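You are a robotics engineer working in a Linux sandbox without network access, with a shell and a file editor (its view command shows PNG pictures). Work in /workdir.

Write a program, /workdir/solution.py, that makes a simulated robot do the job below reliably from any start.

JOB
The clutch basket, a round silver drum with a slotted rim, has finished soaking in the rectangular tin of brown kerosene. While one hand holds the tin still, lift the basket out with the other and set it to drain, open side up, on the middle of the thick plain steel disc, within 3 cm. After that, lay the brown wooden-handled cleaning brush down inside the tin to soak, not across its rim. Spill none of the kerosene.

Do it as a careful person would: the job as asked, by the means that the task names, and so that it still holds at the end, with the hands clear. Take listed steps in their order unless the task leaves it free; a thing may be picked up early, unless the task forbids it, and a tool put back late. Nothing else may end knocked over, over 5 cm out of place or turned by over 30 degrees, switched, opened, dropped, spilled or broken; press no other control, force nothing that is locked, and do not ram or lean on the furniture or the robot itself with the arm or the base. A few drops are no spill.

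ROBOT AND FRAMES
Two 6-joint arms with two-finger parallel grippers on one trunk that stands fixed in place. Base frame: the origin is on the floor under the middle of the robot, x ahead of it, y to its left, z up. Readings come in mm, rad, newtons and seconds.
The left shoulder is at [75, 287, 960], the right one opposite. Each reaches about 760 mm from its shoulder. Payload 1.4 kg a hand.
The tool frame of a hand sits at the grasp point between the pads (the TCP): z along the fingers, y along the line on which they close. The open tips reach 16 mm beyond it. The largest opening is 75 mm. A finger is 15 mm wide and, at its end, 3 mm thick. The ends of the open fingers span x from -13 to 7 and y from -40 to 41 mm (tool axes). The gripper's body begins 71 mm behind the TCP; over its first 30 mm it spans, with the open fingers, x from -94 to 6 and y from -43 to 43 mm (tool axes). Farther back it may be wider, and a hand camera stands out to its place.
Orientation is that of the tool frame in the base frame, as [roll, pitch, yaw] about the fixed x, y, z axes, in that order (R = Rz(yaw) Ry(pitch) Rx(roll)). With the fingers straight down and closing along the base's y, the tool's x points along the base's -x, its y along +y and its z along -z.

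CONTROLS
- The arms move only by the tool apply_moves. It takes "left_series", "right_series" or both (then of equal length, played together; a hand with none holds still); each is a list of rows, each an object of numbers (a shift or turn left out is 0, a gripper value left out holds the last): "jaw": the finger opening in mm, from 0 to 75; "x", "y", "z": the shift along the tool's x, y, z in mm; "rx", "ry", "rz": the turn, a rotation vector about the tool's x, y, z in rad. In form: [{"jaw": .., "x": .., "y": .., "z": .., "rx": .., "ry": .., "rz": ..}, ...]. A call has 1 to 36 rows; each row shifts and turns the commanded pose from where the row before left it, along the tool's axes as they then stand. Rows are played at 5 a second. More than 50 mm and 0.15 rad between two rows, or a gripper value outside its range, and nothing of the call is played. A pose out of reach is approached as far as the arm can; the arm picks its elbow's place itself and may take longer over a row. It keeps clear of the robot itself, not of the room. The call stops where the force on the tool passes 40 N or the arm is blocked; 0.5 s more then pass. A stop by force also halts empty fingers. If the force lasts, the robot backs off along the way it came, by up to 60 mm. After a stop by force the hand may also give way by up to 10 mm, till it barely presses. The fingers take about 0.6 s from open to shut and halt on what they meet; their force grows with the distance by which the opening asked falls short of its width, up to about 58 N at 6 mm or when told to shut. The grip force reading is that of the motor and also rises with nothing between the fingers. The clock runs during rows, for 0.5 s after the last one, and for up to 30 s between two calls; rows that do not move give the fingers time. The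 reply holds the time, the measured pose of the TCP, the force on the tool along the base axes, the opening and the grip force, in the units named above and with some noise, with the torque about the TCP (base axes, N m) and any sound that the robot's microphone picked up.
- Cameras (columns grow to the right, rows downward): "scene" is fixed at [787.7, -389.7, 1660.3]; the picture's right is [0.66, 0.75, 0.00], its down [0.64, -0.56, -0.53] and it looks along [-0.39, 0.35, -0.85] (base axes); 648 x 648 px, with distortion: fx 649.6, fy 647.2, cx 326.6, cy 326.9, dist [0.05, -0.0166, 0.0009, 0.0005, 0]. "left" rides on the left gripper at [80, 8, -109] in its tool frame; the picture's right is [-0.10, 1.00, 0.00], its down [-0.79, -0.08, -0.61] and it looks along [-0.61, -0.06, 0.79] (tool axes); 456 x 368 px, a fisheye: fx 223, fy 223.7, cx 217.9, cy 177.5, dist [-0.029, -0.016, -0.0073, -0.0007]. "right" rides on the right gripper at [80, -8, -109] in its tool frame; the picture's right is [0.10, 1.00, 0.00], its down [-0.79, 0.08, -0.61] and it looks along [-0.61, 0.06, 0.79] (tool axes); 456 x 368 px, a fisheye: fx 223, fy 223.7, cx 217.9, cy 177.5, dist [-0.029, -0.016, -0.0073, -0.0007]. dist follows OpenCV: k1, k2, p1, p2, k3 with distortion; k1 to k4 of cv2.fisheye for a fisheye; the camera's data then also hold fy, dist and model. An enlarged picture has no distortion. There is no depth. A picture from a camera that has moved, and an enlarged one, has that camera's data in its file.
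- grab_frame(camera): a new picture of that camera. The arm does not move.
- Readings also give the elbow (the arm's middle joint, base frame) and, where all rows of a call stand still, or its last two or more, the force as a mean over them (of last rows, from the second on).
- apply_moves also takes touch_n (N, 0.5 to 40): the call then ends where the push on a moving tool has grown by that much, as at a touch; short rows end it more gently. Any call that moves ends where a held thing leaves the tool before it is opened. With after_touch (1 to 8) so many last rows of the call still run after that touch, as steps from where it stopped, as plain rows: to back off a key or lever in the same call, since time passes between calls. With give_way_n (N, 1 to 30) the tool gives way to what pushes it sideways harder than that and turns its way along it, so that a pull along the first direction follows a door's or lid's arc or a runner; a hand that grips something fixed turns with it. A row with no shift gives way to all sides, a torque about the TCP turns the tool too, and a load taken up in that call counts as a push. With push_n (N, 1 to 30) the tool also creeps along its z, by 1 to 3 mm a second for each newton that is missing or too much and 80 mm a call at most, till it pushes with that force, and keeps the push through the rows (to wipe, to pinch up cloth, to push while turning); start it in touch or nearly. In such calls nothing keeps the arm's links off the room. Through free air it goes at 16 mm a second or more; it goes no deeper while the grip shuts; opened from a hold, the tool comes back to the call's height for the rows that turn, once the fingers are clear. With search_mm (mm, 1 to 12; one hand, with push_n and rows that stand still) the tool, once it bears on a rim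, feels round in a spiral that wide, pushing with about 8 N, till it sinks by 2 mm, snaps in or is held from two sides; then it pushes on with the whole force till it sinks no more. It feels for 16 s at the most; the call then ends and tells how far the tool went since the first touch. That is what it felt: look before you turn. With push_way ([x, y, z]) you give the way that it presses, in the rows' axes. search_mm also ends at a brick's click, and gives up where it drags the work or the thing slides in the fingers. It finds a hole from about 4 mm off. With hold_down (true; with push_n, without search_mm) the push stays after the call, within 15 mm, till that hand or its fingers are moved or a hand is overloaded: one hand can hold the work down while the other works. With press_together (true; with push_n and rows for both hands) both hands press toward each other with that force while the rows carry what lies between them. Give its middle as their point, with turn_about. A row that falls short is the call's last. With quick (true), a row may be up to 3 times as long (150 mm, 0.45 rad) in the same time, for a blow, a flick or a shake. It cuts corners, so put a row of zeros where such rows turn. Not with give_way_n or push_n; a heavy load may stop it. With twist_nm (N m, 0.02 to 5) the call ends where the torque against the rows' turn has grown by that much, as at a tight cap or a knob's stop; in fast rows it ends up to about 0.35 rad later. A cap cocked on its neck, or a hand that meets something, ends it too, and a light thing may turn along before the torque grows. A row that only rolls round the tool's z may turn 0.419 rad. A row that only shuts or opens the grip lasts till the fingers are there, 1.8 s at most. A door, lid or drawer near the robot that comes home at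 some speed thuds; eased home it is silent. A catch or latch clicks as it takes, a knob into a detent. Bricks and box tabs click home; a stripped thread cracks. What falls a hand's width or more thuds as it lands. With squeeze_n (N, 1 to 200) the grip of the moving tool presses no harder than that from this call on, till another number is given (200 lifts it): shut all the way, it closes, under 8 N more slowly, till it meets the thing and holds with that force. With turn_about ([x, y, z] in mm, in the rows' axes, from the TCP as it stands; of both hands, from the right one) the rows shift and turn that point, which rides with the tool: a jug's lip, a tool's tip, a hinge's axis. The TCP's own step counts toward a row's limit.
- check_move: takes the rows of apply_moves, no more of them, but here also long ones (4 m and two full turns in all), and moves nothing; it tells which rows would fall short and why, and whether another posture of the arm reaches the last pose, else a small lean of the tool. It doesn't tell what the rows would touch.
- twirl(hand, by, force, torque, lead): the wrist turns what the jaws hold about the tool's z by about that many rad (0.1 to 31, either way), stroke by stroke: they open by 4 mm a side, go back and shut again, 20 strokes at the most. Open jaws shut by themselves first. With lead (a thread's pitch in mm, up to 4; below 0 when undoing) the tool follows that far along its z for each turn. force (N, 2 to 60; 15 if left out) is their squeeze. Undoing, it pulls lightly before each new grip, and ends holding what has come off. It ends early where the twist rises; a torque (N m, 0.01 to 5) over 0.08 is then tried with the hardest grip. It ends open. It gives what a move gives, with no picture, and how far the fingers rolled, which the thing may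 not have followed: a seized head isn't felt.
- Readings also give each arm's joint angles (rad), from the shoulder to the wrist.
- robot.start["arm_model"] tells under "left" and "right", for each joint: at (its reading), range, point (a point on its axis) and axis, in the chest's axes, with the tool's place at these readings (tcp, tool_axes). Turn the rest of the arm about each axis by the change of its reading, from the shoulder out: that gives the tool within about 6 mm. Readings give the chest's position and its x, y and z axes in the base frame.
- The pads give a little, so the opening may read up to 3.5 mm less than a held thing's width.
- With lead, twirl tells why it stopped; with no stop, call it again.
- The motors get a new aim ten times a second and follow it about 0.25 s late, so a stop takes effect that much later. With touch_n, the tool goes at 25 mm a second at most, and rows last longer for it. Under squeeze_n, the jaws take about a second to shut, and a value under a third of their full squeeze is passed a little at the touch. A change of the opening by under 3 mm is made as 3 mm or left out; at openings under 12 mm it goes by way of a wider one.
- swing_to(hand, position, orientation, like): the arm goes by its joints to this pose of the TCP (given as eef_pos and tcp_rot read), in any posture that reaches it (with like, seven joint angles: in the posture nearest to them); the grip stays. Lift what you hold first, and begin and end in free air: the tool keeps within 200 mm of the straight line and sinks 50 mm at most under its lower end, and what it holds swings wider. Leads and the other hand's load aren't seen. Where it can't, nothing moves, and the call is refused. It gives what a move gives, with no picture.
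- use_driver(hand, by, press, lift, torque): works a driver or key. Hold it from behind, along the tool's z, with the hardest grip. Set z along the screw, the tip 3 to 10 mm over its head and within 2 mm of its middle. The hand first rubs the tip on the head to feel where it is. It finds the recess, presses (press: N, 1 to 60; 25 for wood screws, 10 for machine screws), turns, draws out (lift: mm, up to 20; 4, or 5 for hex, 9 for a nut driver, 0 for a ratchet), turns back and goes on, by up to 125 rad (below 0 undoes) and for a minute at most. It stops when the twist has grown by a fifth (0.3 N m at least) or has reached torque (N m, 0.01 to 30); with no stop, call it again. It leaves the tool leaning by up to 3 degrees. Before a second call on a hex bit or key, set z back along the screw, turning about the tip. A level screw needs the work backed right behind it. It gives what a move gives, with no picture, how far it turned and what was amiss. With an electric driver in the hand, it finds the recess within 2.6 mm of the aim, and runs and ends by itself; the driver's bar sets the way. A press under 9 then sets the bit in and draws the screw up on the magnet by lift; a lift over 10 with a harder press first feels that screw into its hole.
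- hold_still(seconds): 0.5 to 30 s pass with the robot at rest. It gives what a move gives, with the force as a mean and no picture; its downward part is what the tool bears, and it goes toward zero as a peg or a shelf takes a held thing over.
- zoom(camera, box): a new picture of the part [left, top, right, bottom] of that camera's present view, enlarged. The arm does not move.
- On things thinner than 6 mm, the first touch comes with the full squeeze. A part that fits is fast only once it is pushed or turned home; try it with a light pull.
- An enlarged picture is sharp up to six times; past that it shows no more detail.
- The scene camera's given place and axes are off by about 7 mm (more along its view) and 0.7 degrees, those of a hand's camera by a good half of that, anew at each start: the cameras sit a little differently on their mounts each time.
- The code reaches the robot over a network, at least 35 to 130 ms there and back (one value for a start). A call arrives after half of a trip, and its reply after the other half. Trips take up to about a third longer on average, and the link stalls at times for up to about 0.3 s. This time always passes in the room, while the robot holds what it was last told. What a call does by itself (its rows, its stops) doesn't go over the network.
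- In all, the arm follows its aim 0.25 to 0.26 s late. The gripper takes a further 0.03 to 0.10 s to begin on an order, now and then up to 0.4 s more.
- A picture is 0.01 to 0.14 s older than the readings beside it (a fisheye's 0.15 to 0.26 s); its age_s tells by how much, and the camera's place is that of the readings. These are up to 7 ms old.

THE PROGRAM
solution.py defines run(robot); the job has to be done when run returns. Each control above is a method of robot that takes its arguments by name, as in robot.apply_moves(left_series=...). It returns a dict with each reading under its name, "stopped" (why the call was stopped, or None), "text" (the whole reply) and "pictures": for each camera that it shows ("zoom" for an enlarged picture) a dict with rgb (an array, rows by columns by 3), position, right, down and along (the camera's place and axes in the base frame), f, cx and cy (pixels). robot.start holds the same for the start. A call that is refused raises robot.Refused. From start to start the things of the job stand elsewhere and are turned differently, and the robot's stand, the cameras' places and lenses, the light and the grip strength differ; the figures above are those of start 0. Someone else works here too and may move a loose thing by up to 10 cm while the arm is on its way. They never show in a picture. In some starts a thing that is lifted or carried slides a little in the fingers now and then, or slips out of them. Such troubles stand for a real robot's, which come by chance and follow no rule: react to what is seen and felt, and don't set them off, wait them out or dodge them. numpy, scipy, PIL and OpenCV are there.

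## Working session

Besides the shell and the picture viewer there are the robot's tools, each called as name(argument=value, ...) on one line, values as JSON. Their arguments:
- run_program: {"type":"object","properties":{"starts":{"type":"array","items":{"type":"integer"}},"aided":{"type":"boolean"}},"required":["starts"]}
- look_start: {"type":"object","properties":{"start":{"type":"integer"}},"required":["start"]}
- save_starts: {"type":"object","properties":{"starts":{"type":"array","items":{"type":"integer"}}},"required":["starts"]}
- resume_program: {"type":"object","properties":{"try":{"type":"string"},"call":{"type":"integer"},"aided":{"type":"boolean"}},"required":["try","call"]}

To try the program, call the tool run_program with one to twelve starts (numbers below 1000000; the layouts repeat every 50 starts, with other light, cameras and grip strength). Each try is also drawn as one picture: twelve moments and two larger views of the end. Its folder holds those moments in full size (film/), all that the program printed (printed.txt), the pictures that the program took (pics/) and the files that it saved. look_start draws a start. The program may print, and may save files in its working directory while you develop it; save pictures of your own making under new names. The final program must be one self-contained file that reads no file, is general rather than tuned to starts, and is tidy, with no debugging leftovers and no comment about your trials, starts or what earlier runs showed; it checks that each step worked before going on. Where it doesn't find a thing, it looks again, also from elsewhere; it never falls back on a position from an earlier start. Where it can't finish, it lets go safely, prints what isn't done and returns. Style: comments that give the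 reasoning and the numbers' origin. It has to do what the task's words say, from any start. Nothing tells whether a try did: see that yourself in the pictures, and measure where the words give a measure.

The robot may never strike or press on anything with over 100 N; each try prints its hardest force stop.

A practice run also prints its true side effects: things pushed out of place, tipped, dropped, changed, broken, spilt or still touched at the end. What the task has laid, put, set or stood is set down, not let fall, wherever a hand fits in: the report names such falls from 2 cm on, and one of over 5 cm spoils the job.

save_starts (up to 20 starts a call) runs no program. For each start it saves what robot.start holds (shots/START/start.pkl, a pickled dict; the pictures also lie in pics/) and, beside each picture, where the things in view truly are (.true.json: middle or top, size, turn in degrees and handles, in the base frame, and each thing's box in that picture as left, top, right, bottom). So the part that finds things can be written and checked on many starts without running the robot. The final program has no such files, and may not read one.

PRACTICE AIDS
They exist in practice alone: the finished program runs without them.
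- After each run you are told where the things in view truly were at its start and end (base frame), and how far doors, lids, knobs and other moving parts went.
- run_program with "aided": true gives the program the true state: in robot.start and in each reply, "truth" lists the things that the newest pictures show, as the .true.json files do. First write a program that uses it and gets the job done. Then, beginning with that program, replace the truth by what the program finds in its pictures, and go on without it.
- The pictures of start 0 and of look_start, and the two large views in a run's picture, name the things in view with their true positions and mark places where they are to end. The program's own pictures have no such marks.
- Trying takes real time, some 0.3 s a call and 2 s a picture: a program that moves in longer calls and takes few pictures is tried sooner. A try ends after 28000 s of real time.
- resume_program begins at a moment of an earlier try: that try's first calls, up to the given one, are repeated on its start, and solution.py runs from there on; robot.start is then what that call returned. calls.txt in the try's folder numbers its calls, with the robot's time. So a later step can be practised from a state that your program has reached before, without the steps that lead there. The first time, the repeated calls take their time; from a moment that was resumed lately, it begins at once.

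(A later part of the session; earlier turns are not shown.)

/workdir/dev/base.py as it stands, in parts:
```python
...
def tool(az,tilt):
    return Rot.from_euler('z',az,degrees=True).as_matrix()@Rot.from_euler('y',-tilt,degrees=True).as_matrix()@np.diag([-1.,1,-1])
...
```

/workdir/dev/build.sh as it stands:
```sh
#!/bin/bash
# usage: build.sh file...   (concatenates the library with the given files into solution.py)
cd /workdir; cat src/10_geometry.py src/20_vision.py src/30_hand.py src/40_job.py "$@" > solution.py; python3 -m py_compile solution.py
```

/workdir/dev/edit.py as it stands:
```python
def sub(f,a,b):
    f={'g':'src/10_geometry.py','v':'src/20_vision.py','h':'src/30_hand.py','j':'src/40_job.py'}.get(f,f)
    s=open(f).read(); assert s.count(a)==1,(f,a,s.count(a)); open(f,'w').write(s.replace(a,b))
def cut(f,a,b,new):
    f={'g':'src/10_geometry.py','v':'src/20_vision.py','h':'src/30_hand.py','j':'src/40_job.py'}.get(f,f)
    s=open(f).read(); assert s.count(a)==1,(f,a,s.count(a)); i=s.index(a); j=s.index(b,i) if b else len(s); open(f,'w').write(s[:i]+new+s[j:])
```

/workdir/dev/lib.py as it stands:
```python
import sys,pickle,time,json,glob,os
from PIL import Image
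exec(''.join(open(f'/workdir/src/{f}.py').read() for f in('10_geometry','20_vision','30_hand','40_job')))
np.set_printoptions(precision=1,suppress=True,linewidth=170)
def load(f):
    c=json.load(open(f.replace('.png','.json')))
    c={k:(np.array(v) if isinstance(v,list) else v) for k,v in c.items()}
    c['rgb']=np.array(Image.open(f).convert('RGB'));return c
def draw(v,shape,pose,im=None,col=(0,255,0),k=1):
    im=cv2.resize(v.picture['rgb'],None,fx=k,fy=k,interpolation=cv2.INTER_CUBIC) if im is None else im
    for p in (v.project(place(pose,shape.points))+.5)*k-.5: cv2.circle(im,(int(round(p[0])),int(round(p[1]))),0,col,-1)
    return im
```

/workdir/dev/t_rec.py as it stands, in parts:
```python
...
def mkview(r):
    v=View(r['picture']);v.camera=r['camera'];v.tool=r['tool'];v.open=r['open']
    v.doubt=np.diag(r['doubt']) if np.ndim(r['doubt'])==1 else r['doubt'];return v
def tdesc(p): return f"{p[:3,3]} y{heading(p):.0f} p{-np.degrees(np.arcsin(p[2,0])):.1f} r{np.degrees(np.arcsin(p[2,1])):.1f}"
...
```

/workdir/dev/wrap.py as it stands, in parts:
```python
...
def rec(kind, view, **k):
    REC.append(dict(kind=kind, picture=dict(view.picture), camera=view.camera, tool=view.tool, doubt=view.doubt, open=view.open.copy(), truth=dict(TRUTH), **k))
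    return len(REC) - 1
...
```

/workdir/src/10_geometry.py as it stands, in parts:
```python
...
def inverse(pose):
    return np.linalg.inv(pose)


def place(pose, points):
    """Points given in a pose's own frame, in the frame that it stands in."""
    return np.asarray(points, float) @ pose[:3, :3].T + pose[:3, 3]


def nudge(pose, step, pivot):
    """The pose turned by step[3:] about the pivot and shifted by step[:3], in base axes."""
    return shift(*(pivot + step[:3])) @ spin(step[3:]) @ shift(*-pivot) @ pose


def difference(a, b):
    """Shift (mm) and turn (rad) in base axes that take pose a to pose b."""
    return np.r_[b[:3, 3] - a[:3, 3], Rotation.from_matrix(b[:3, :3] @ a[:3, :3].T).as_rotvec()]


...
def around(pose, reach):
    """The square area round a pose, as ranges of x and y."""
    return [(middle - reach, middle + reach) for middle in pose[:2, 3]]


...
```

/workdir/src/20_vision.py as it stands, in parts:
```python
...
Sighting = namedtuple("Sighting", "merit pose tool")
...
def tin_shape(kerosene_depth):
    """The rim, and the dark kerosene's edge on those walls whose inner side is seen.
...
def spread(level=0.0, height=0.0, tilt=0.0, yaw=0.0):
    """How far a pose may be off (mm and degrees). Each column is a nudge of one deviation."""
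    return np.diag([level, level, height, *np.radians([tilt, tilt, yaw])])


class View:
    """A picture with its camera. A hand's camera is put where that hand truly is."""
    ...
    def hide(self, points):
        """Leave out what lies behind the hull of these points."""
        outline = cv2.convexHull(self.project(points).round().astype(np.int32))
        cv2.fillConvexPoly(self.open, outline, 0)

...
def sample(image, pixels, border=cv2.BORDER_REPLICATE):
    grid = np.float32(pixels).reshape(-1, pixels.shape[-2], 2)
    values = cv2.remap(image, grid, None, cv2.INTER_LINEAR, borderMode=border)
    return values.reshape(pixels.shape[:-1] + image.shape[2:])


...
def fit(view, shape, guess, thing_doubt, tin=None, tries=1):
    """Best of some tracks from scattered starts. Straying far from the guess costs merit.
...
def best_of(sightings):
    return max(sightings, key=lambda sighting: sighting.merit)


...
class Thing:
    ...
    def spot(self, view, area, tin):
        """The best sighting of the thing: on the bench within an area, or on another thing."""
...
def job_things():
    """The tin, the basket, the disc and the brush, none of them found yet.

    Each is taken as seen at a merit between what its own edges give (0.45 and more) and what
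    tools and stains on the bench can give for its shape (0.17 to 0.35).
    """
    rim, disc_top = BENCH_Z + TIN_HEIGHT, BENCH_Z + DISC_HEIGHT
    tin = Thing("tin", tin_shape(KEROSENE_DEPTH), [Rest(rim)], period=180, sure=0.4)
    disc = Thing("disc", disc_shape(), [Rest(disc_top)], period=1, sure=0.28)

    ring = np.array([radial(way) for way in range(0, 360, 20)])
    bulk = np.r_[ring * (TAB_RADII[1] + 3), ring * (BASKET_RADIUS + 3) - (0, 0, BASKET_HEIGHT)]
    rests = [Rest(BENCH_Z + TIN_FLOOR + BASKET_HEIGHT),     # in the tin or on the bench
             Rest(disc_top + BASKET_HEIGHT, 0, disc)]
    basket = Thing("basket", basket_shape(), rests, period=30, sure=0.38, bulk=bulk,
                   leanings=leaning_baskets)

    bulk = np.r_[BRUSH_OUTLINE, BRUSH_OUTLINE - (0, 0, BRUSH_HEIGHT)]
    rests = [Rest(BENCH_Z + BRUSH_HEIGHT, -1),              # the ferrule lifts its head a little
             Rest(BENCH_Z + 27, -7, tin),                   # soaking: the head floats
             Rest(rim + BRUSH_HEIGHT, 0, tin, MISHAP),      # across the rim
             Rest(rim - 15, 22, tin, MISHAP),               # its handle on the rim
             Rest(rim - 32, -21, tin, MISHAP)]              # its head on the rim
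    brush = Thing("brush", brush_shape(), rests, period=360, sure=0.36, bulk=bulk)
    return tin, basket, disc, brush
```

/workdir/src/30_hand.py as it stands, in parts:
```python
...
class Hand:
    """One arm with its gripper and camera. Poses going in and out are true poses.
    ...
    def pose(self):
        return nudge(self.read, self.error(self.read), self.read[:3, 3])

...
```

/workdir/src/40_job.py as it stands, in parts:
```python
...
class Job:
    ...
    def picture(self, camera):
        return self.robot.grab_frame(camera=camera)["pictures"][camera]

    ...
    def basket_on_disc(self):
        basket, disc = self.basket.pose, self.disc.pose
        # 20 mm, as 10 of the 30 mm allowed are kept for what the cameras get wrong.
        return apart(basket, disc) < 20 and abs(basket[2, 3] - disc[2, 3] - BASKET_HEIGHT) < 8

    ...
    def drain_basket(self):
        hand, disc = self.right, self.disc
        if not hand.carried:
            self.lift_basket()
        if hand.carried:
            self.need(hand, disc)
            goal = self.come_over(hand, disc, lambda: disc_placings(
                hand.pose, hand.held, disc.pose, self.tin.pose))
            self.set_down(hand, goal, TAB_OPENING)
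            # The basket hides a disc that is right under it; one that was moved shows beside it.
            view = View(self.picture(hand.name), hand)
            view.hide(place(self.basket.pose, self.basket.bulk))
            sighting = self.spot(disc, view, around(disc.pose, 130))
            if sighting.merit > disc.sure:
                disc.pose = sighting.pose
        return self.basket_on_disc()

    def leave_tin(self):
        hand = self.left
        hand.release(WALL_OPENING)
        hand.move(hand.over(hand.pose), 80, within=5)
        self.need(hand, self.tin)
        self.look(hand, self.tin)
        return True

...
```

View /workdir/dev/a.png

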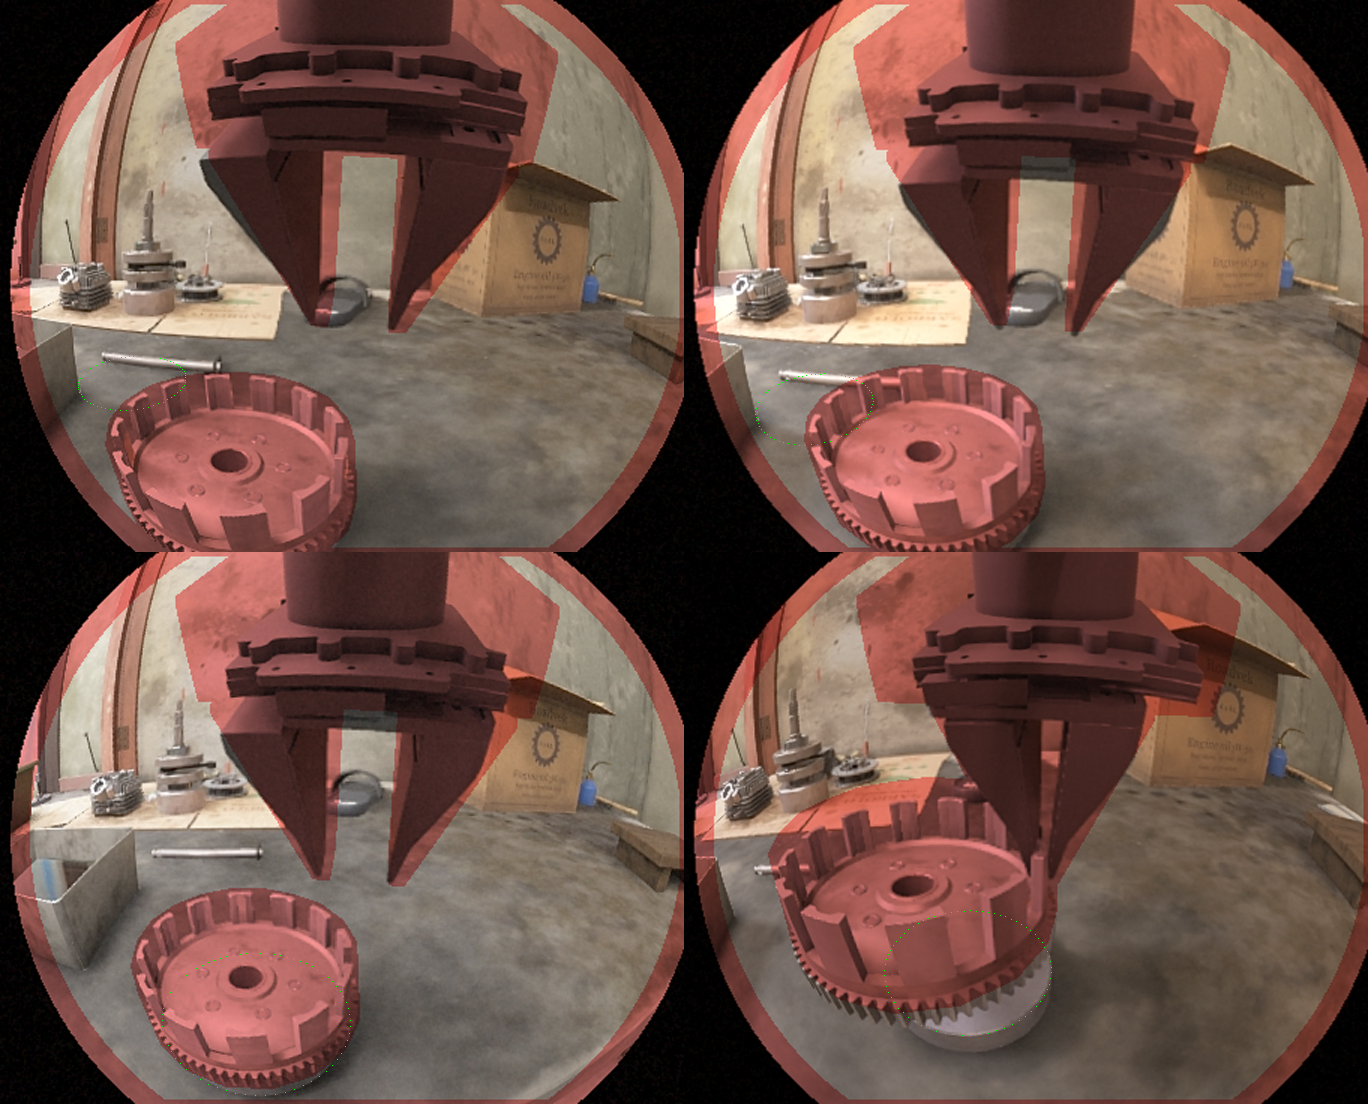

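```bash
cd /workdir; cat > /tmp/e.py <<'E'
from edit import *
cut('j','''            # The basket hides a disc that is right under it''','    def leave_tin','''            # The basket hides a disc that is right under it. One that was moved at the last
            # moment shows beside it, and is within 50 mm if it still bears the basket.
            view = View(self.picture(hand.name), hand)
            view.hide(place(self.basket.pose, self.basket.bulk))
            sighting = self.spot(disc, view, around(self.basket.pose, 50))
            if sighting.merit > disc.sure:
                disc.pose = sighting.pose
        return self.basket_on_disc()

''')
sub('v','period=1, sure=0.28','period=1, sure=0.3')
E
PYTHONPATH=dev python3 /tmp/e.py; cat > dev/x.py <<'E'
from t_rec import *
from multiprocessing import Pool
items=[]
for f in sorted(glob.glob('runs/02[2345]_*/rec.pkl')):
    R=pickle.load(open(f,'rb'))
    for n,r in enumerate(R):
        if r['kind']=='spot' and r['name']=='disc' and n and R[n-1]['kind']=='spot' and R[n-1]['name']=='basket' and r['picture']['rgb'].shape[0]<600 and 'basket' in r['truth'] and 'disc' in r['truth']: items.append((f[5:-8],r,R[n-1]['result'][1]))
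def one(a):
    f,r,b=a;disc=job_things()[2];disc.pose=r['pose'];s=disc.spot(mkview(r),around(b,50),r['tin']);T=r['truth']
    return round(s.merit,2),f,s.pose[:2,3]-b[:2,3],np.subtract(T['disc']['centre'],T['basket']['centre'])
with Pool(2) as p: out=sorted(p.map(one,items,1),key=lambda o:-o[0])
print(len(out))
for o in out[:22]: print(*o)
print('missed',[(o[0],o[3]) for o in out if o[0]<.3 and np.hypot(*o[3][:2])>22])
E
python3 dev/x.py
```

```text
49
0.26 025_start79 [-14.1  -3.1] [ -2.   0. -35.]
0.18 022_start19 [-12.   -5.9] [ -2.  -1. -35.]
0.18 025_start82 [-15.3  -6.3] [ -3.  -4. -35.]
0.17 022_start23 [47.6 24.9] [-63.  81. -24.]
0.17 022_start33 [ 53.2 -15.8] [-96.  31. -24.]
0.16 024_start54 [-23.9   7.9] [ -6.   4. -35.]
0.13 022_start19 [ 48.3 -18.7] [-39. -83. -26.]
0.1 022_start31 [6.2 5.9] [ 10.  11. -35.]
0.0 022_start23 [  2.5 -25. ] [ -8.  -1. -35.]
0.0 022_start25 [17.5 17.5] [  4.  -5. -35.]
0.0 022_start26 [-2.5 22.5] [ 43.  89. -25.]
0.0 022_start26 [-12.5   7.5] [ -9.   2. -35.]
0.0 022_start31 [ 0. 15.] [ 65.  67. -26.]
0.0 022_start33 [ 0.  17.5] [-12.  -1. -35.]
0.0 022_start36 [ 5. 15.] [ 18.  18. -35.]
0.0 023_start1 [10.  17.5] [  9.   4. -35.]
0.0 023_start10 [ -5. -10.] [  3.   5. -35.]
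0.0 023_start12 [ -2.5 -12.5] [ 10.  -1. -35.]
0.0 023_start13 [-2.5 12.5] [  6.  -1. -35.]
0.0 023_start17 [ 0. 15.] [  4.   1. -35.]
0.0 023_start18 [ 2.5 17.5] [  7.  -3. -35.]
0.0 023_start2 [  0.  -12.5] [  2.  -3. -35.]
missed [(np.float64(0.17), array([-63.,  81., -24.])), (np.float64(0.17), array([-96.,  31., -24.])), (np.float64(0.13), array([-39., -83., -26.])), (np.float64(0.0), array([ 43.,  89., -25.])), (np.float64(0.0), array([ 65.,  67., -26.])), (np.float64(0.0), array([ 18.,  18., -35.]))]
```

```bash
cd /workdir; dev/build.sh dev/wrap.py
```

```text
(no output)
```

run_program(starts=[100,101,102,103,112,113,133,134,135,136,137,139], aided=true)

```text
start 100: the program ran to its end; ended at 255 s after 183 calls; force stops 0; side effects: none; picture: runs/026_start100/film.png
truly, at the start (base frame, mm): clutch basket middle [560.0, 20.0, 785.0], turned -90.0 degrees; kerosene wash tin middle [560.0, 20.0, 797.0], turned -90.0 degrees; steel anvil disc middle [532.0, -298.0, 773.0], turned -87.0 degrees; cleaning brush middle [501.0, 243.0, 767.0], turned 112.0 degrees
truly, at the end (base frame, mm): clutch basket middle [532.0, -296.0, 808.0], turned -90.0 degrees; kerosene wash tin middle [561.0, 18.0, 797.0], turned -90.0 degrees; steel anvil disc middle [532.0, -298.0, 773.0], turned -87.0 degrees; cleaning brush middle [545.0, 38.0, 780.0], turned -56.0 degrees
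truly, parts that move: connecting rod turns from 0 (shut) to 360 (open) degrees: 0 at the start, 0 to 0 on the way, 0 at the end
Trying again: the right hand stopped short: stopped in row 3 (right hand): the held thing left the tool; the commanded pose is now the measured one
Trying again: the left hand stopped short: stopped in row 6 (left hand): the held thing left the tool; the commanded pose is now the measured one
Done: the basket drains on the disc and the brush soaks in the tin.

start 101: the program ran to its end; ended at 231 s after 161 calls; force stops 0; side effects: none; picture: runs/026_start101/film.png
truly, at the start (base frame, mm): clutch basket middle [610.0, -30.0, 785.0], turned -90.0 degrees; kerosene wash tin middle [610.0, -30.0, 797.0], turned -90.0 degrees; steel anvil disc middle [662.0, -244.0, 773.0], turned 113.0 degrees; cleaning brush middle [684.0, 243.0, 767.0], turned 105.0 degrees
truly, at the end (base frame, mm): clutch basket middle [660.0, -244.0, 808.0], turned -91.0 degrees; kerosene wash tin middle [610.0, -30.0, 797.0], turned -90.0 degrees; steel anvil disc middle [662.0, -244.0, 773.0], turned 113.0 degrees; cleaning brush middle [593.0, -12.0, 780.0], turned -56.0 degrees
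truly, parts that move: connecting rod turns from 0 (shut) to 360 (open) degrees: 0 at the start, 0 to 0 on the way, 0 at the end; main bearing ring turns from 0 (shut) to 360 (open) degrees: 0 at the start, 0 to 0 on the way, 0 at the end
Done: the basket drains on the disc and the brush soaks in the tin.

start 102: the program ran to its end; ended at 289 s after 212 calls; force stops 0; side effects: none; picture: runs/026_start102/film.png
truly, at the start (base frame, mm): clutch basket middle [610.0, 20.0, 785.0], turned -90.0 degrees; kerosene wash tin middle [610.0, 20.0, 797.0], turned -90.0 degrees; steel anvil disc middle [612.0, -326.0, 773.0], turned 150.0 degrees; cleaning brush middle [512.0, 241.0, 767.0], turned -125.0 degrees
truly, at the end (base frame, mm): clutch basket middle [614.0, -324.0, 808.0], turned -93.0 degrees; kerosene wash tin middle [610.0, 20.0, 797.0], turned -90.0 degrees; steel anvil disc middle [612.0, -326.0, 773.0], turned 150.0 degrees; cleaning brush middle [592.0, 36.0, 780.0], turned -55.0 degrees
truly, parts that move: connecting rod turns from 0 (shut) to 360 (open) degrees: 0 at the start, 0 to 0 on the way, 0 at the end
Trying again: something is in the way of the left hand
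Done: the basket drains on the disc and the brush soaks in the tin.

start 103: the program ran to its end; ended at 211 s after 141 calls; force stops 0; side effects: none; picture: runs/026_start103/film.png
truly, at the start (base frame, mm): clutch basket middle [610.0, 70.0, 785.0], turned -90.0 degrees; kerosene wash tin middle [610.0, 70.0, 797.0], turned -90.0 degrees; steel anvil disc middle [605.0, -290.0, 773.0], turned 153.0 degrees; cleaning brush middle [489.0, 348.0, 767.0], turned -129.0 degrees
truly, at the end (base frame, mm): clutch basket middle [606.0, -288.0, 808.0], turned -91.0 degrees; kerosene wash tin middle [610.0, 69.0, 797.0], turned -90.0 degrees; steel anvil disc middle [605.0, -290.0, 773.0], turned 153.0 degrees; cleaning brush middle [593.0, 90.0, 780.0], turned -55.0 degrees
truly, parts that move: connecting rod turns from 0 (shut) to 360 (open) degrees: 0 at the start, 0 to 0 on the way, 0 at the end
Done: the basket drains on the disc and the brush soaks in the tin.

start 112: the program ran to its end; ended at 263 s after 184 calls; force stops 0; side effects: none; picture: runs/026_start112/film.png
truly, at the start (base frame, mm): clutch basket middle [610.0, -30.0, 785.0], turned -90.0 degrees; kerosene wash tin middle [610.0, -30.0, 797.0], turned -90.0 degrees; steel anvil disc middle [671.0, -352.0, 773.0], turned -141.0 degrees; cleaning brush middle [646.0, 196.0, 767.0], turned 175.0 degrees
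truly, at the end (base frame, mm): clutch basket middle [669.0, -353.0, 808.0], turned -92.0 degrees; kerosene wash tin middle [611.0, -31.0, 797.0], turned -90.0 degrees; steel anvil disc middle [671.0, -352.0, 773.0], turned -141.0 degrees; cleaning brush middle [594.0, -10.0, 780.0], turned -56.0 degrees
truly, parts that move: main bearing ring turns from 0 (shut) to 360 (open) degrees: 0 at the start, 0 to 0 on the way, 0 at the end; connecting rod turns from 0 (shut) to 360 (open) degrees: 0 at the start, 0 to 0 on the way, 0 at the end; lower bearing ring turns from 0 (shut) to 360 (open) degrees: 0 at the start, 0 to 0 on the way, 0 at the end
Trying again: the left hand stopped short: stopped in row 6 (left hand): the held thing left the tool; the commanded pose is now the measured one
Done: the basket drains on the disc and the brush soaks in the tin.

start 113: the program ran to its end; ended at 463 s after 340 calls; force stops 0; side effects: none; picture: runs/026_start113/film.png
truly, at the start (base frame, mm): clutch basket middle [560.0, 70.0, 785.0], turned -90.0 degrees; kerosene wash tin middle [560.0, 70.0, 797.0], turned -90.0 degrees; steel anvil disc middle [615.0, -253.0, 773.0], turned 103.0 degrees; cleaning brush middle [543.0, 458.0, 767.0], turned -102.0 degrees
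truly, at the end (base frame, mm): clutch basket middle [616.0, -252.0, 808.0], turned -103.0 degrees; kerosene wash tin middle [561.0, 69.0, 797.0], turned -90.0 degrees; steel anvil disc middle [615.0, -253.0, 773.0], turned 103.0 degrees; cleaning brush middle [544.0, 89.0, 780.0], turned -57.0 degrees
truly, parts that move: lower bearing ring turns from 0 (shut) to 360 (open) degrees: 0 at the start, 0 to 0 on the way, 0 at the end; connecting rod turns from 0 (shut) to 360 (open) degrees: 0 at the start, 0 to 0 on the way, 0 at the end; main bearing ring turns from 0 (shut) to 360 (open) degrees: 0 at the start, 0 to 0 on the way, 0 at the end
Trying again: the right hand stopped short: stopped in row 4 (right hand): the held thing left the tool; the commanded pose is now the measured one
Trying again: the left hand does not get to where it is sent
Trying again: the left hand does not get to where it is sent
Trying again: something is in the way of the left hand
Trying again: something is in the way of the left hand
Trying again: something is in the way of the left hand
Trying again: the left hand does not get to where it is sent
Trying again: something is in the way of the left hand
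Trying again: the left hand stopped short: stopped in row 8 (left hand): the held thing left the tool; the commanded pose is now the measured one
Trying again: the left hand stopped short: stopped in row 6 (left hand): the held thing left the tool; the commanded pose is now the measured one
Done: the basket drains on the disc and the brush soaks in the tin.

start 133: the program ran to its end; ended at 236 s after 149 calls; force stops 0; side effects: none; picture: runs/026_start133/film.png
truly, at the start (base frame, mm): clutch basket middle [560.0, 20.0, 785.0], turned -90.0 degrees; kerosene wash tin middle [560.0, 20.0, 797.0], turned -90.0 degrees; steel anvil disc middle [462.0, -276.0, 773.0], turned 160.0 degrees; cleaning brush middle [544.0, 239.0, 767.0], turned 35.0 degrees
truly, at the end (base frame, mm): clutch basket middle [488.0, -263.0, 808.0], turned -109.0 degrees; kerosene wash tin middle [561.0, 19.0, 797.0], turned -90.0 degrees; steel anvil disc middle [462.0, -276.0, 773.0], turned 160.0 degrees; cleaning brush middle [548.0, 37.0, 780.0], turned -58.0 degrees
truly, parts that move: connecting rod turns from 0 (shut) to 360 (open) degrees: 0 at the start, 0 to 0 on the way, 0 at the end; main bearing ring turns from 0 (shut) to 360 (open) degrees: 0 at the start, 0 to 0 on the way, 0 at the end; lower bearing ring turns from 0 (shut) to 360 (open) degrees: 0 at the start, 0 to 0 on the way, 0 at the end
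Trying again: something is in the way of the right hand
Trying again: the right hand stopped short: stopped in row 4 (right hand): the arm was blocked; the commanded pose is now the measured one
Done: the basket drains on the disc and the brush soaks in the tin.

start 134: the program ran to its end; ended at 195 s after 136 calls; force stops 0; side effects: none; picture: runs/026_start134/film.png
truly, at the start (base frame, mm): clutch basket middle [560.0, 20.0, 785.0], turned -90.0 degrees; kerosene wash tin middle [560.0, 20.0, 797.0], turned -90.0 degrees; steel anvil disc middle [586.0, -257.0, 773.0], turned 33.0 degrees; cleaning brush middle [514.0, 310.0, 767.0], turned 156.0 degrees
truly, at the end (base frame, mm): clutch basket middle [584.0, -254.0, 808.0], turned -91.0 degrees; kerosene wash tin middle [561.0, 19.0, 797.0], turned -90.0 degrees; steel anvil disc middle [586.0, -257.0, 773.0], turned 33.0 degrees; cleaning brush middle [546.0, 37.0, 780.0], turned -57.0 degrees
truly, parts that move: connecting rod turns from 0 (shut) to 360 (open) degrees: 0 at the start, 0 to 0 on the way, 0 at the end
Done: the basket drains on the disc and the brush soaks in the tin.

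start 135: the program ran to its end; ended at 149 s after 103 calls; force stops 0; side effects: none; picture: runs/026_start135/film.png
truly, at the start (base frame, mm): clutch basket middle [610.0, 20.0, 785.0], turned -90.0 degrees; kerosene wash tin middle [610.0, 20.0, 797.0], turned -90.0 degrees; steel anvil disc middle [583.0, -278.0, 773.0], turned 83.0 degrees; cleaning brush middle [520.0, 291.0, 767.0], turned -16.0 degrees
truly, at the end (base frame, mm): clutch basket middle [582.0, -274.0, 808.0], turned -92.0 degrees; kerosene wash tin middle [611.0, 19.0, 797.0], turned -90.0 degrees; steel anvil disc middle [583.0, -278.0, 773.0], turned 83.0 degrees; cleaning brush middle [595.0, 37.0, 780.0], turned -56.0 degrees
Done: the basket drains on the disc and the brush soaks in the tin.

start 136: the program ran to its end; ended at 189 s after 133 calls; force stops 0; side effects: none; picture: runs/026_start136/film.png
truly, at the start (base frame, mm): clutch basket middle [560.0, 20.0, 785.0], turned -90.0 degrees; kerosene wash tin middle [560.0, 20.0, 797.0], turned -90.0 degrees; steel anvil disc middle [504.0, -277.0, 773.0], turned 80.0 degrees; cleaning brush middle [513.0, 302.0, 767.0], turned -179.0 degrees
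truly, at the end (base frame, mm): clutch basket middle [499.0, -278.0, 808.0], turned -91.0 degrees; kerosene wash tin middle [561.0, 20.0, 797.0], turned -90.0 degrees; steel anvil disc middle [504.0, -277.0, 773.0], turned 80.0 degrees; cleaning brush middle [543.0, 37.0, 780.0], turned -56.0 degrees
truly, parts that move: connecting rod turns from 0 (shut) to 360 (open) degrees: 0 at the start, 0 to 0 on the way, 0 at the end
Done: the basket drains on the disc and the brush soaks in the tin.

start 137: the program ran to its end; ended at 133 s after 95 calls; force stops 0; side effects: none; picture: runs/026_start137/film.png
truly, at the start (base frame, mm): clutch basket middle [560.0, 20.0, 785.0], turned -90.0 degrees; kerosene wash tin middle [560.0, 20.0, 797.0], turned -90.0 degrees; steel anvil disc middle [514.0, -204.0, 773.0], turned -48.0 degrees; cleaning brush middle [452.0, 361.0, 767.0], turned -119.0 degrees
truly, at the end (base frame, mm): clutch basket middle [512.0, -202.0, 808.0], turned -91.0 degrees; kerosene wash tin middle [561.0, 20.0, 797.0], turned -90.0 degrees; steel anvil disc middle [514.0, -204.0, 773.0], turned -48.0 degrees; cleaning brush middle [547.0, 39.0, 780.0], turned -57.0 degrees
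truly, parts that move: main bearing ring turns from 0 (shut) to 360 (open) degrees: 0 at the start, 0 to 0 on the way, 0 at the end; connecting rod turns from 0 (shut) to 360 (open) degrees: 0 at the start, 0 to 0 on the way, 0 at the end
Done: the basket drains on the disc and the brush soaks in the tin.

start 139: the program ran to its end; ended at 200 s after 142 calls; force stops 0; side effects: none; picture: runs/026_start139/film.png
truly, at the start (base frame, mm): clutch basket middle [560.0, 20.0, 785.0], turned -90.0 degrees; kerosene wash tin middle [560.0, 20.0, 797.0], turned -90.0 degrees; steel anvil disc middle [570.0, -286.0, 773.0], turned -99.0 degrees; cleaning brush middle [593.0, 325.0, 767.0], turned -161.0 degrees
truly, at the end (base frame, mm): clutch basket middle [565.0, -287.0, 808.0], turned -90.0 degrees; kerosene wash tin middle [560.0, 20.0, 797.0], turned -90.0 degrees; steel anvil disc middle [570.0, -286.0, 773.0], turned -99.0 degrees; cleaning brush middle [542.0, 40.0, 780.0], turned -56.0 degrees
truly, parts that move: main bearing ring turns from 0 (shut) to 360 (open) degrees: 0 at the start, 0 to 0 on the way, 0 at the end
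Done: the basket drains on the disc and the brush soaks in the tin.
```

```bash
cd /workdir; sed -n 4,60p runs/026_start133/log.txt | grep -v "spot tin left" | cut -c1-165
```

```text
  0.0 #3 spot basket scene m0.84 [563.8  27.3 807. ] y0 p-0 r0 hand [ 0.   0.  -5.7 -0.   0.   0. ] T[560.0, 20.0, 785.0] y-90.0 s0
  6.2 left plan [515.  130.7 825. ] az-0 t37
 18.7 left lowered [514.1 108.6 825. ] az3 t37 [ 0.2 -0.1 -1.4  0.   0.3 -0.3]
 22.4 left grip 4.1
 23.8 right plan [548.1 -31.3 800.4] az-15 t29
 30.4 #7 spot tin right m0.42 [586.8  30.1 835. ] y-6 p-0 r0 hand [-4.6 -0.2  5.6 -2.  -4.  -1. ] T[561.0, 19.0, 797.0] y-90.0 s0
 30.4 #8 spot basket right m0.63 [575.3  39.9 834.9] y-2 p-9 r4 hand [ 0.8 -0.1 -2.1 -0.2 -0.2 -0.1] T[561.0, 19.0, 785.0] y-90.0 s0
 30.4 right plan [559.3 -17.5 821.4] az-16 t49
 36.9 #9 spot tin right m0.42 [591.8  50.1 835. ] y-7 p-0 r0 hand [-0.  -0.2 -0.2 -0.4  0.2 -0.1] T[561.0, 19.0, 797.0] y-90.0 s0
 36.9 #10 spot basket right m0.63 [569.4  42.1 837.3] y58 p-8 r-5 hand [ 0.3  0.2 -2.2  0.1 -0.  -0.1] T[561.0, 19.0, 785.0] y-90.0 s0
 36.9 right plan [611.2  -2.3 831.7] az42 t59
 44.3 #11 spot tin right m0.33 [565.2  53.7 835. ] y-2 p-0 r0 hand [-0.1  0.1  0.5  0.6  0.1  0.1] T[561.0, 19.0, 797.0] y-90.0 s0
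 44.3 #12 spot basket right m0.65 [570.2  36.8 833.1] y116 p1 r-9 hand [ 0.2  0.8 -2.4  0.4  0.  -0.2] T[561.0, 19.0, 785.0] y-90.0 s0
 44.3 right plan [611.   -8.5 828.2] az41 t59
 50.0 #13 spot tin right m0.27 [620.8  56.1 835. ] y3 p-0 r0 hand [ 0.  -0.1  3.1  0.3 -0.5 -0.1] T[561.0, 19.0, 797.0] y-90.0 s0
 50.0 #14 spot basket right m0.43 [566.6  44.9 824.4] y90 p-5 r-8 hand [-0.  -0.  -0.8  0.1  0.1  0.1] T[561.0, 19.0, 785.0] y-90.0 s0
 50.0 right plan [609.9   2.  818.9] az44 t57
 56.8   ! lower something is in the way of the right hand
 60.9 right plan [609.9   2.  818.9] az44 t57
 65.9 #15 spot tin right m0.31 [567.   54.3 835. ] y-3 p-0 r0 hand [-0.  -0.1  2.9  0.4 -0.2 -0.2] T[561.0, 19.0, 797.0] y-90.0 s0
 65.9 #16 spot basket right m0.68 [570.9  36.9 830.9] y57 p-7 r-5 hand [ 0.1  0.1 -1.4  0.1 -0.1 -0. ] T[561.0, 19.0, 785.0] y-90.0 s0
 65.9 right plan [611.9  -8.2 826.2] az41 t58
 71.5 #17 spot tin right m0.20 [603.8  51.2 835. ] y-8 p-0 r0 hand [-0.8 -0.1 -2.4 -0.2  0.6  0.2] T[561.0, 19.0, 797.0] y-90.0 s0
 71.5 #18 spot basket right m0.54 [564.9  40.9 824.4] y57 p-8 r-5 hand [ 0.1  0.7 -1.   0.3 -0.1 -0.2] T[561.0, 19.0, 785.0] y-90.0 s0
 79.3 right lowered [604.9  -4.7 825.7] az41 t56 [-1.8  0.4 -1.7 -0.1  0.2  0.1]
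 82.3 right touch -5.3 [ 0.3  0.3 -5.3  0.4 -0.3  0.1]
 84.8 right grip 7.0
 89.1 right MISS [609.7   0.5 825.4] az42 t56 [-2.4 -1.4 -7.4 -0.7  0.9  0. ] [-0.1 -0.9 -0.5 -4.4 -1.   1.2]
 92.3   ! play the right hand stopped short: stopped in row 4 (right hand): the arm was blocked; the commanded pose is now the measured one
 92.3   ! move the right hand stopped short: stopped in row 4 (right hand): the arm was blocked; the commanded pose is now the measured one
 95.4   ! play the right hand stopped short: stopped in row 10 (right hand): the arm was blocked; the commanded pose is now the measured one
 95.4   ! move the right hand stopped short: stopped in row 10 (right hand): the arm was blocked; the commanded pose is now the measured one
 95.4 right plan [ 497.9 -315.7  818.8] az41 t48
105.1 #19 held basket m0.33 [ 459.5 -272.7  909. ] y55 p-3 r-2 slid [-0.1  0.8 -3.   1.8 -2.9 -0.3] open 6.5 T[464.0, -266.0, 883.0] y-109.0 s8
105.1 #20 spot disc right m0.40 [ 473.2 -272.2  786. ] y-0 p-0 r0 hand [-0.6  0.1  2.7  0.3  0.7  0.1] T[462.0, -276.0, 773.0] y160.0 s0
111.6 right lowered [ 507.2 -318.5  851.2] az41 t44 [ 2.   0.3 -1.1 -0.3  0.   0.1]
117.1 right lowered [ 507.2 -318.5  831.2] az41 t44 [ 2.2  0.3  2.3 -0.1 -0.4 -0.2]
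118.1 right touch 11.7 [ 2.1  0.5 11.7  0.4 -0.4 -0.1]
120.6 right release [ 524.4 -307.4  839.9] az41 t50
122.4 right MISS [ 524.4 -307.4  879.9] az41 t50 [ 9.6  9.9 -1.4  4.3 -2.7  0.7] [ 0.1 -1.3 -0.8  6.3  3.8 -2.5]
123.7 #21 spot basket right m0.29 [ 485.9 -260.7  824.4] y94 p-12 r-5 hand [-0.1 -0.  -0.8  0.   0.1 -0.1] T[488.0, -263.0, 808.0] y-109.0 s0
127.7 #22 spot basket right m0.38 [ 477.4 -274.   807. ] y55 p-0 r0 hand [-5.6 -0.6 -9.7  0.9  6.9  1.3] T[488.0, -263.0, 808.0] y-109.0 s0
134.3 right MISS [ 509.3 -427.1  940. ] az42 t55 [-5.9  4.7 -3.   0.6  0.5  1.2] [ 0.3 -1.2 -2.4  6.2  4.7 -1.5]
134.3 #23 spot basket right m0.51 [ 494.1 -282.4  829.1] y40 p-2 r-7 hand [ 1.3 -2.8 -0.1 -0.5  1.   0.9] T[488.0, -263.0, 808.0] y-109.0 s0
141.6 right MISS [ 531.6 -297.2  900. ] az42 t55 [ 7.6 -0.5  8.5  0.4 -1.  -1.3] [ 0.3 -1.2 -1.6  6.7  4.7 -3. ]
142.6 #24 spot disc right m0.00 [ 464.1 -252.4  786. ] y-1 p-0 r0 hand [0. 0. 0. 0. 0. 0.] T[462.0, -276.0, 773.0] y160.0 s0
143.8 right plan [ 500.  -222.6  818.8] az-5 t32
148.1 #25 spot basket right m0.29 [ 498.7 -257.1  836.8] y-22 p-8 r-4 hand [-0.2  0.2 -3.3  0.2  0.2 -0.2] T[488.0, -263.0, 808.0] y-109.0 s0
152.2 right MISS [ 384.9 -213.7  940. ] az-5 t32 [-1.8 -5.8 -1.  -0.2 -0.  -0.1] [ 1.7  1.2 -1.8  5.4  4.   0.6]
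152.2 #26 spot basket right m0.41 [ 494.7 -268.2  840. ] y38 p-1 r-3 hand [ 0.8 -6.3 -7.  -1.2  3.9 -1.1] T[488.0, -263.0, 808.0] y-109.0 s0
165.2 #27 spot basket right m0.56 [ 490.9 -264.   836.9] y38 p-1 r-3 hand [ 0.1 -0.1 -1.3  0.1  0.   0. ] T[488.0, -263.0, 808.0] y-109.0 s0
172.3 right MISS [ 280. -220. 1010.] az-0 t0 [ -4.6 -13.8   0.1   0.2  -1.2   1.5] [ 2.7  2.6 -4.1  5.1  3.3  2.4]
173.5 left release [515.4 109.8 822.8] az4 t37
```

View /workdir/runs/026_start133/film.png

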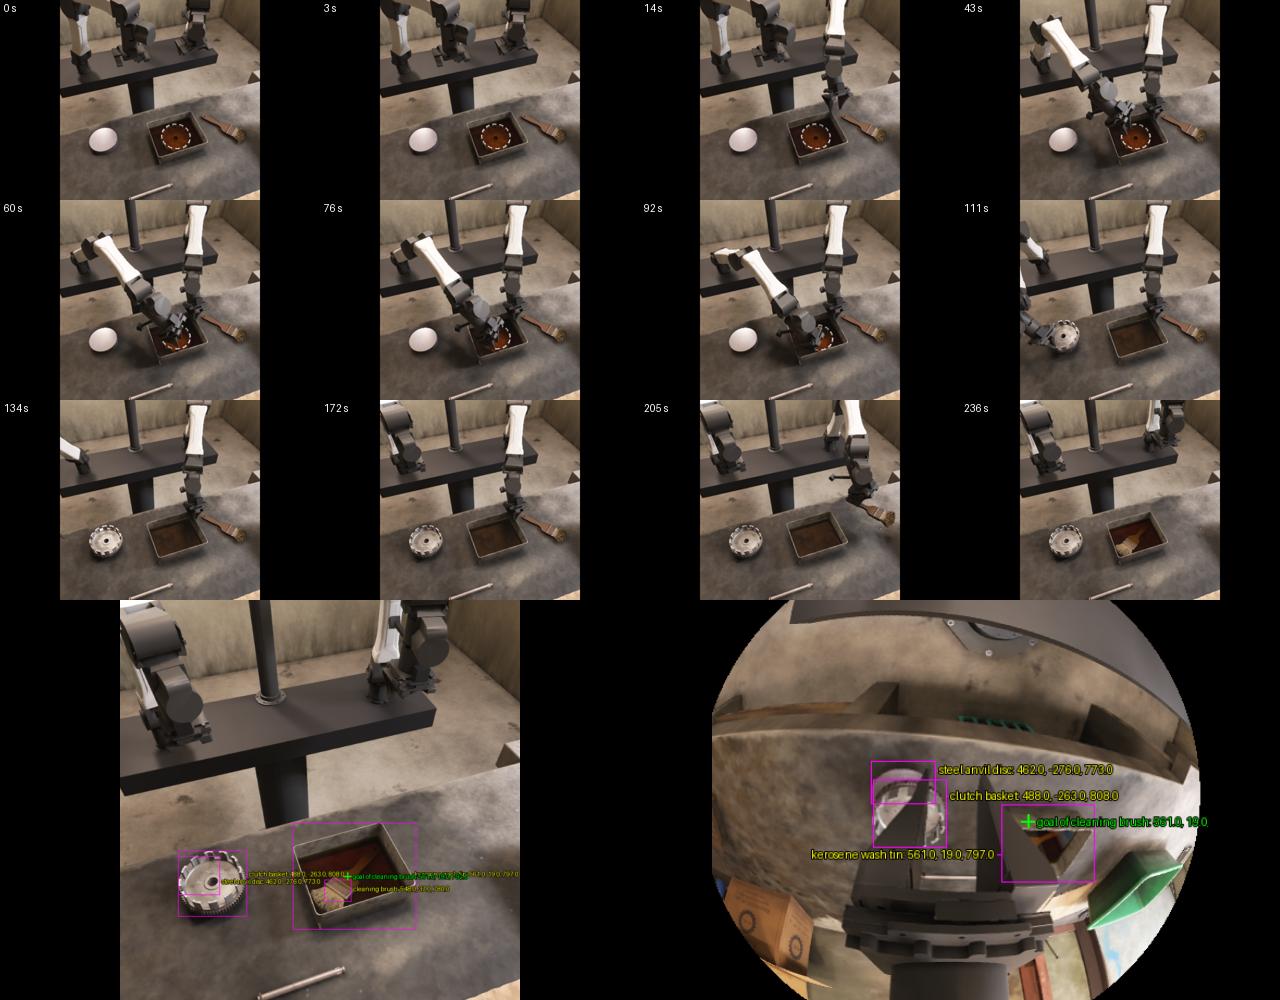

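```bash
cd /workdir; grep "spot tin left" runs/026_start133/log.txt | head -3 | cut -c1-160; cat > dev/x.py <<'E'
from t_rec import *
r=pickle.load(open('runs/026_start133/rec.pkl','rb'))[7]
v=mkview(r);sh=tin_shape(39.);print(tdesc(r['pose']))
res=[]
for k,tries in ((1,170),(1,600),(1.5,600)):
    v.doubt=r['doubt']*k
    b=fit(v,sh,r['pose'],spread(8,0,0,3),None,tries);res.append(b)
    print(k,tries,round(b.merit,2),tdesc(b.pose),difference(v.tool,b.tool)*[1,1,1,57,57,57])
o=Sighting(*r['result']);b=best_of(res)
im=draw(v,sh,v.tool@inverse(b.tool)@b.pose,k=2);im=draw(v,sh,v.tool@inverse(o.tool)@o.pose,im,(255,0,0),2)
Image.fromarray(im[::-1,::-1]).save('dev/a.png')
E
python3 dev/x.py
```

```text
  9.0 #4 spot tin left m0.70 [569.7  12.9 835. ] y2 p-0 r0 hand [ 5.6 -2.7 -5.2  1.6  2.6  1.4] T[560.0, 20.0, 797.0] y-90.0 s0
 12.5 #5 spot tin left m0.74 [569.5   8.1 835. ] y3 p-0 r0 hand [ 0.2 -0.  -1.9 -0.2  0.2  0.2] T[560.0, 20.0, 797.0] y-90.0 s0
 15.6 #6 spot tin left m0.74 [568.8   7.1 835. ] y3 p-0 r0 hand [ 0.   0.1 -0.2 -0.1  0.1  0. ] T[560.0, 20.0, 797.0] y-90.0 s0
[568.8   7.1 835. ] y3 p-0.0 r0.0
1 170 0.41 [567.3   7.  835. ] y0 p-0.0 r0.0 [ 0.6 -0.5 -6.4 -5.3  5.5  2.1]
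1 600 0.64 [566.6  22.5 835. ] y-0 p-0.0 r0.0 [  0.9 -12.9  -9.4  -6.    4.9   0.3]
1.5 600 0.67 [567.   17.7 835. ] y0 p-0.0 r0.0 [  2.7 -19.4 -10.5  -5.8   4.7   1.2]
```

View /workdir/dev/a.png

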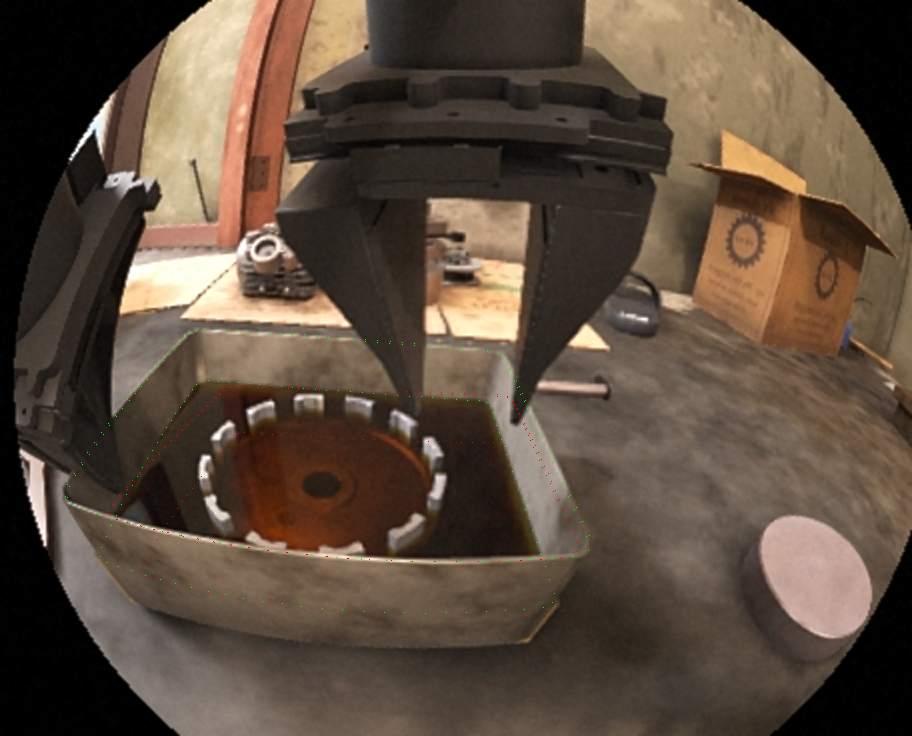

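```bash
cd /workdir; cat > dev/first.py <<'E'
# first looks at the tin with large made-up hand errors: how often is the right fit found
from t_rec import *
from multiprocessing import Pool
import random
items=[]
for f in sorted(glob.glob('runs/02[456]_*/rec.pkl')):
    for r in pickle.load(open(f,'rb')):
        if r['kind']=='spot' and r['name']=='tin' and r['picture']['rgb'].shape[0]<600 and r['doubt'][3,3]>.05 and r['result'][0]>.52: items.append(r)
N=int(sys.argv[1]);random.seed(0);items=random.sample(items,min(N,len(items)))
def one(i):
    r=items[i];v=mkview(r);good=Sighting(*r['result']);g=np.random.default_rng(i)
    e=g.normal(size=6);e*=np.sqrt(14)/np.linalg.norm(e)
    tool=nudge(good.tool,spread(9,8,4,3)@e,good.tool[:3,3]);v.camera=tool@inverse(v.tool)@v.camera;v.tool=tool
    tin=job_things()[0];tin.pose=good.pose;out=[]
    for k in (1,1.5):
        v.doubt=Hand.FIRST_DOUBT*k;t=time.time();b=tin.spot(v,around(tin.pose,130),None)
        rel=difference(inverse(good.tool)@good.pose,inverse(b.tool)@b.pose)
        out+=[b.merit,np.linalg.norm(rel[:3]),np.degrees(np.linalg.norm(rel[3:])),time.time()-t]
    return [good.merit]+out
with Pool(2) as p: R=np.array(p.map(one,range(len(items)),1))
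np.set_printoptions(precision=2)
ok=[(R[:,2+4*k]<5)&(R[:,3+4*k]<2.5) for k in (0,1)]
print(len(R),'ok',[o.sum() for o in ok],'time',R[:,[4,8]].mean(0),'ok merits min',[R[o,1+4*k].min() for k,o in enumerate(ok)])
print(R[~(ok[0]&ok[1])][:,[0,1,2,3,5,6,7]])
E
time python3 dev/first.py 60
```

```text
60 ok [np.int64(50), np.int64(59)] time [2.07 4.21] ok merits min [np.float64(0.561390992882012), np.float64(0.579684910288608)]
[[ 0.61  0.46 27.21  4.33  0.6   3.55  1.36]
 [ 0.72  0.55 10.75  3.87  0.72  1.25  0.23]
 [ 0.7   0.69  7.28  0.96  0.69  8.64  1.42]
 [ 0.65  0.57  7.89  1.47  0.64  2.4   0.4 ]
 [ 0.76  0.65  7.4   1.28  0.75  0.09  0.05]
 [ 0.66  0.66  5.24  1.72  0.66  0.21  0.03]
 [ 0.69  0.61  7.97  0.96  0.69  1.93  0.41]
 [ 0.73  0.66  5.21  1.18  0.71  1.88  0.87]
 [ 0.7   0.45 14.89 13.99  0.69  0.16  0.05]
 [ 0.77  0.35 55.26 15.5   0.76  0.99  0.39]]
real	3m9.339s
user	6m11.466s
sys	0m3.833s
```

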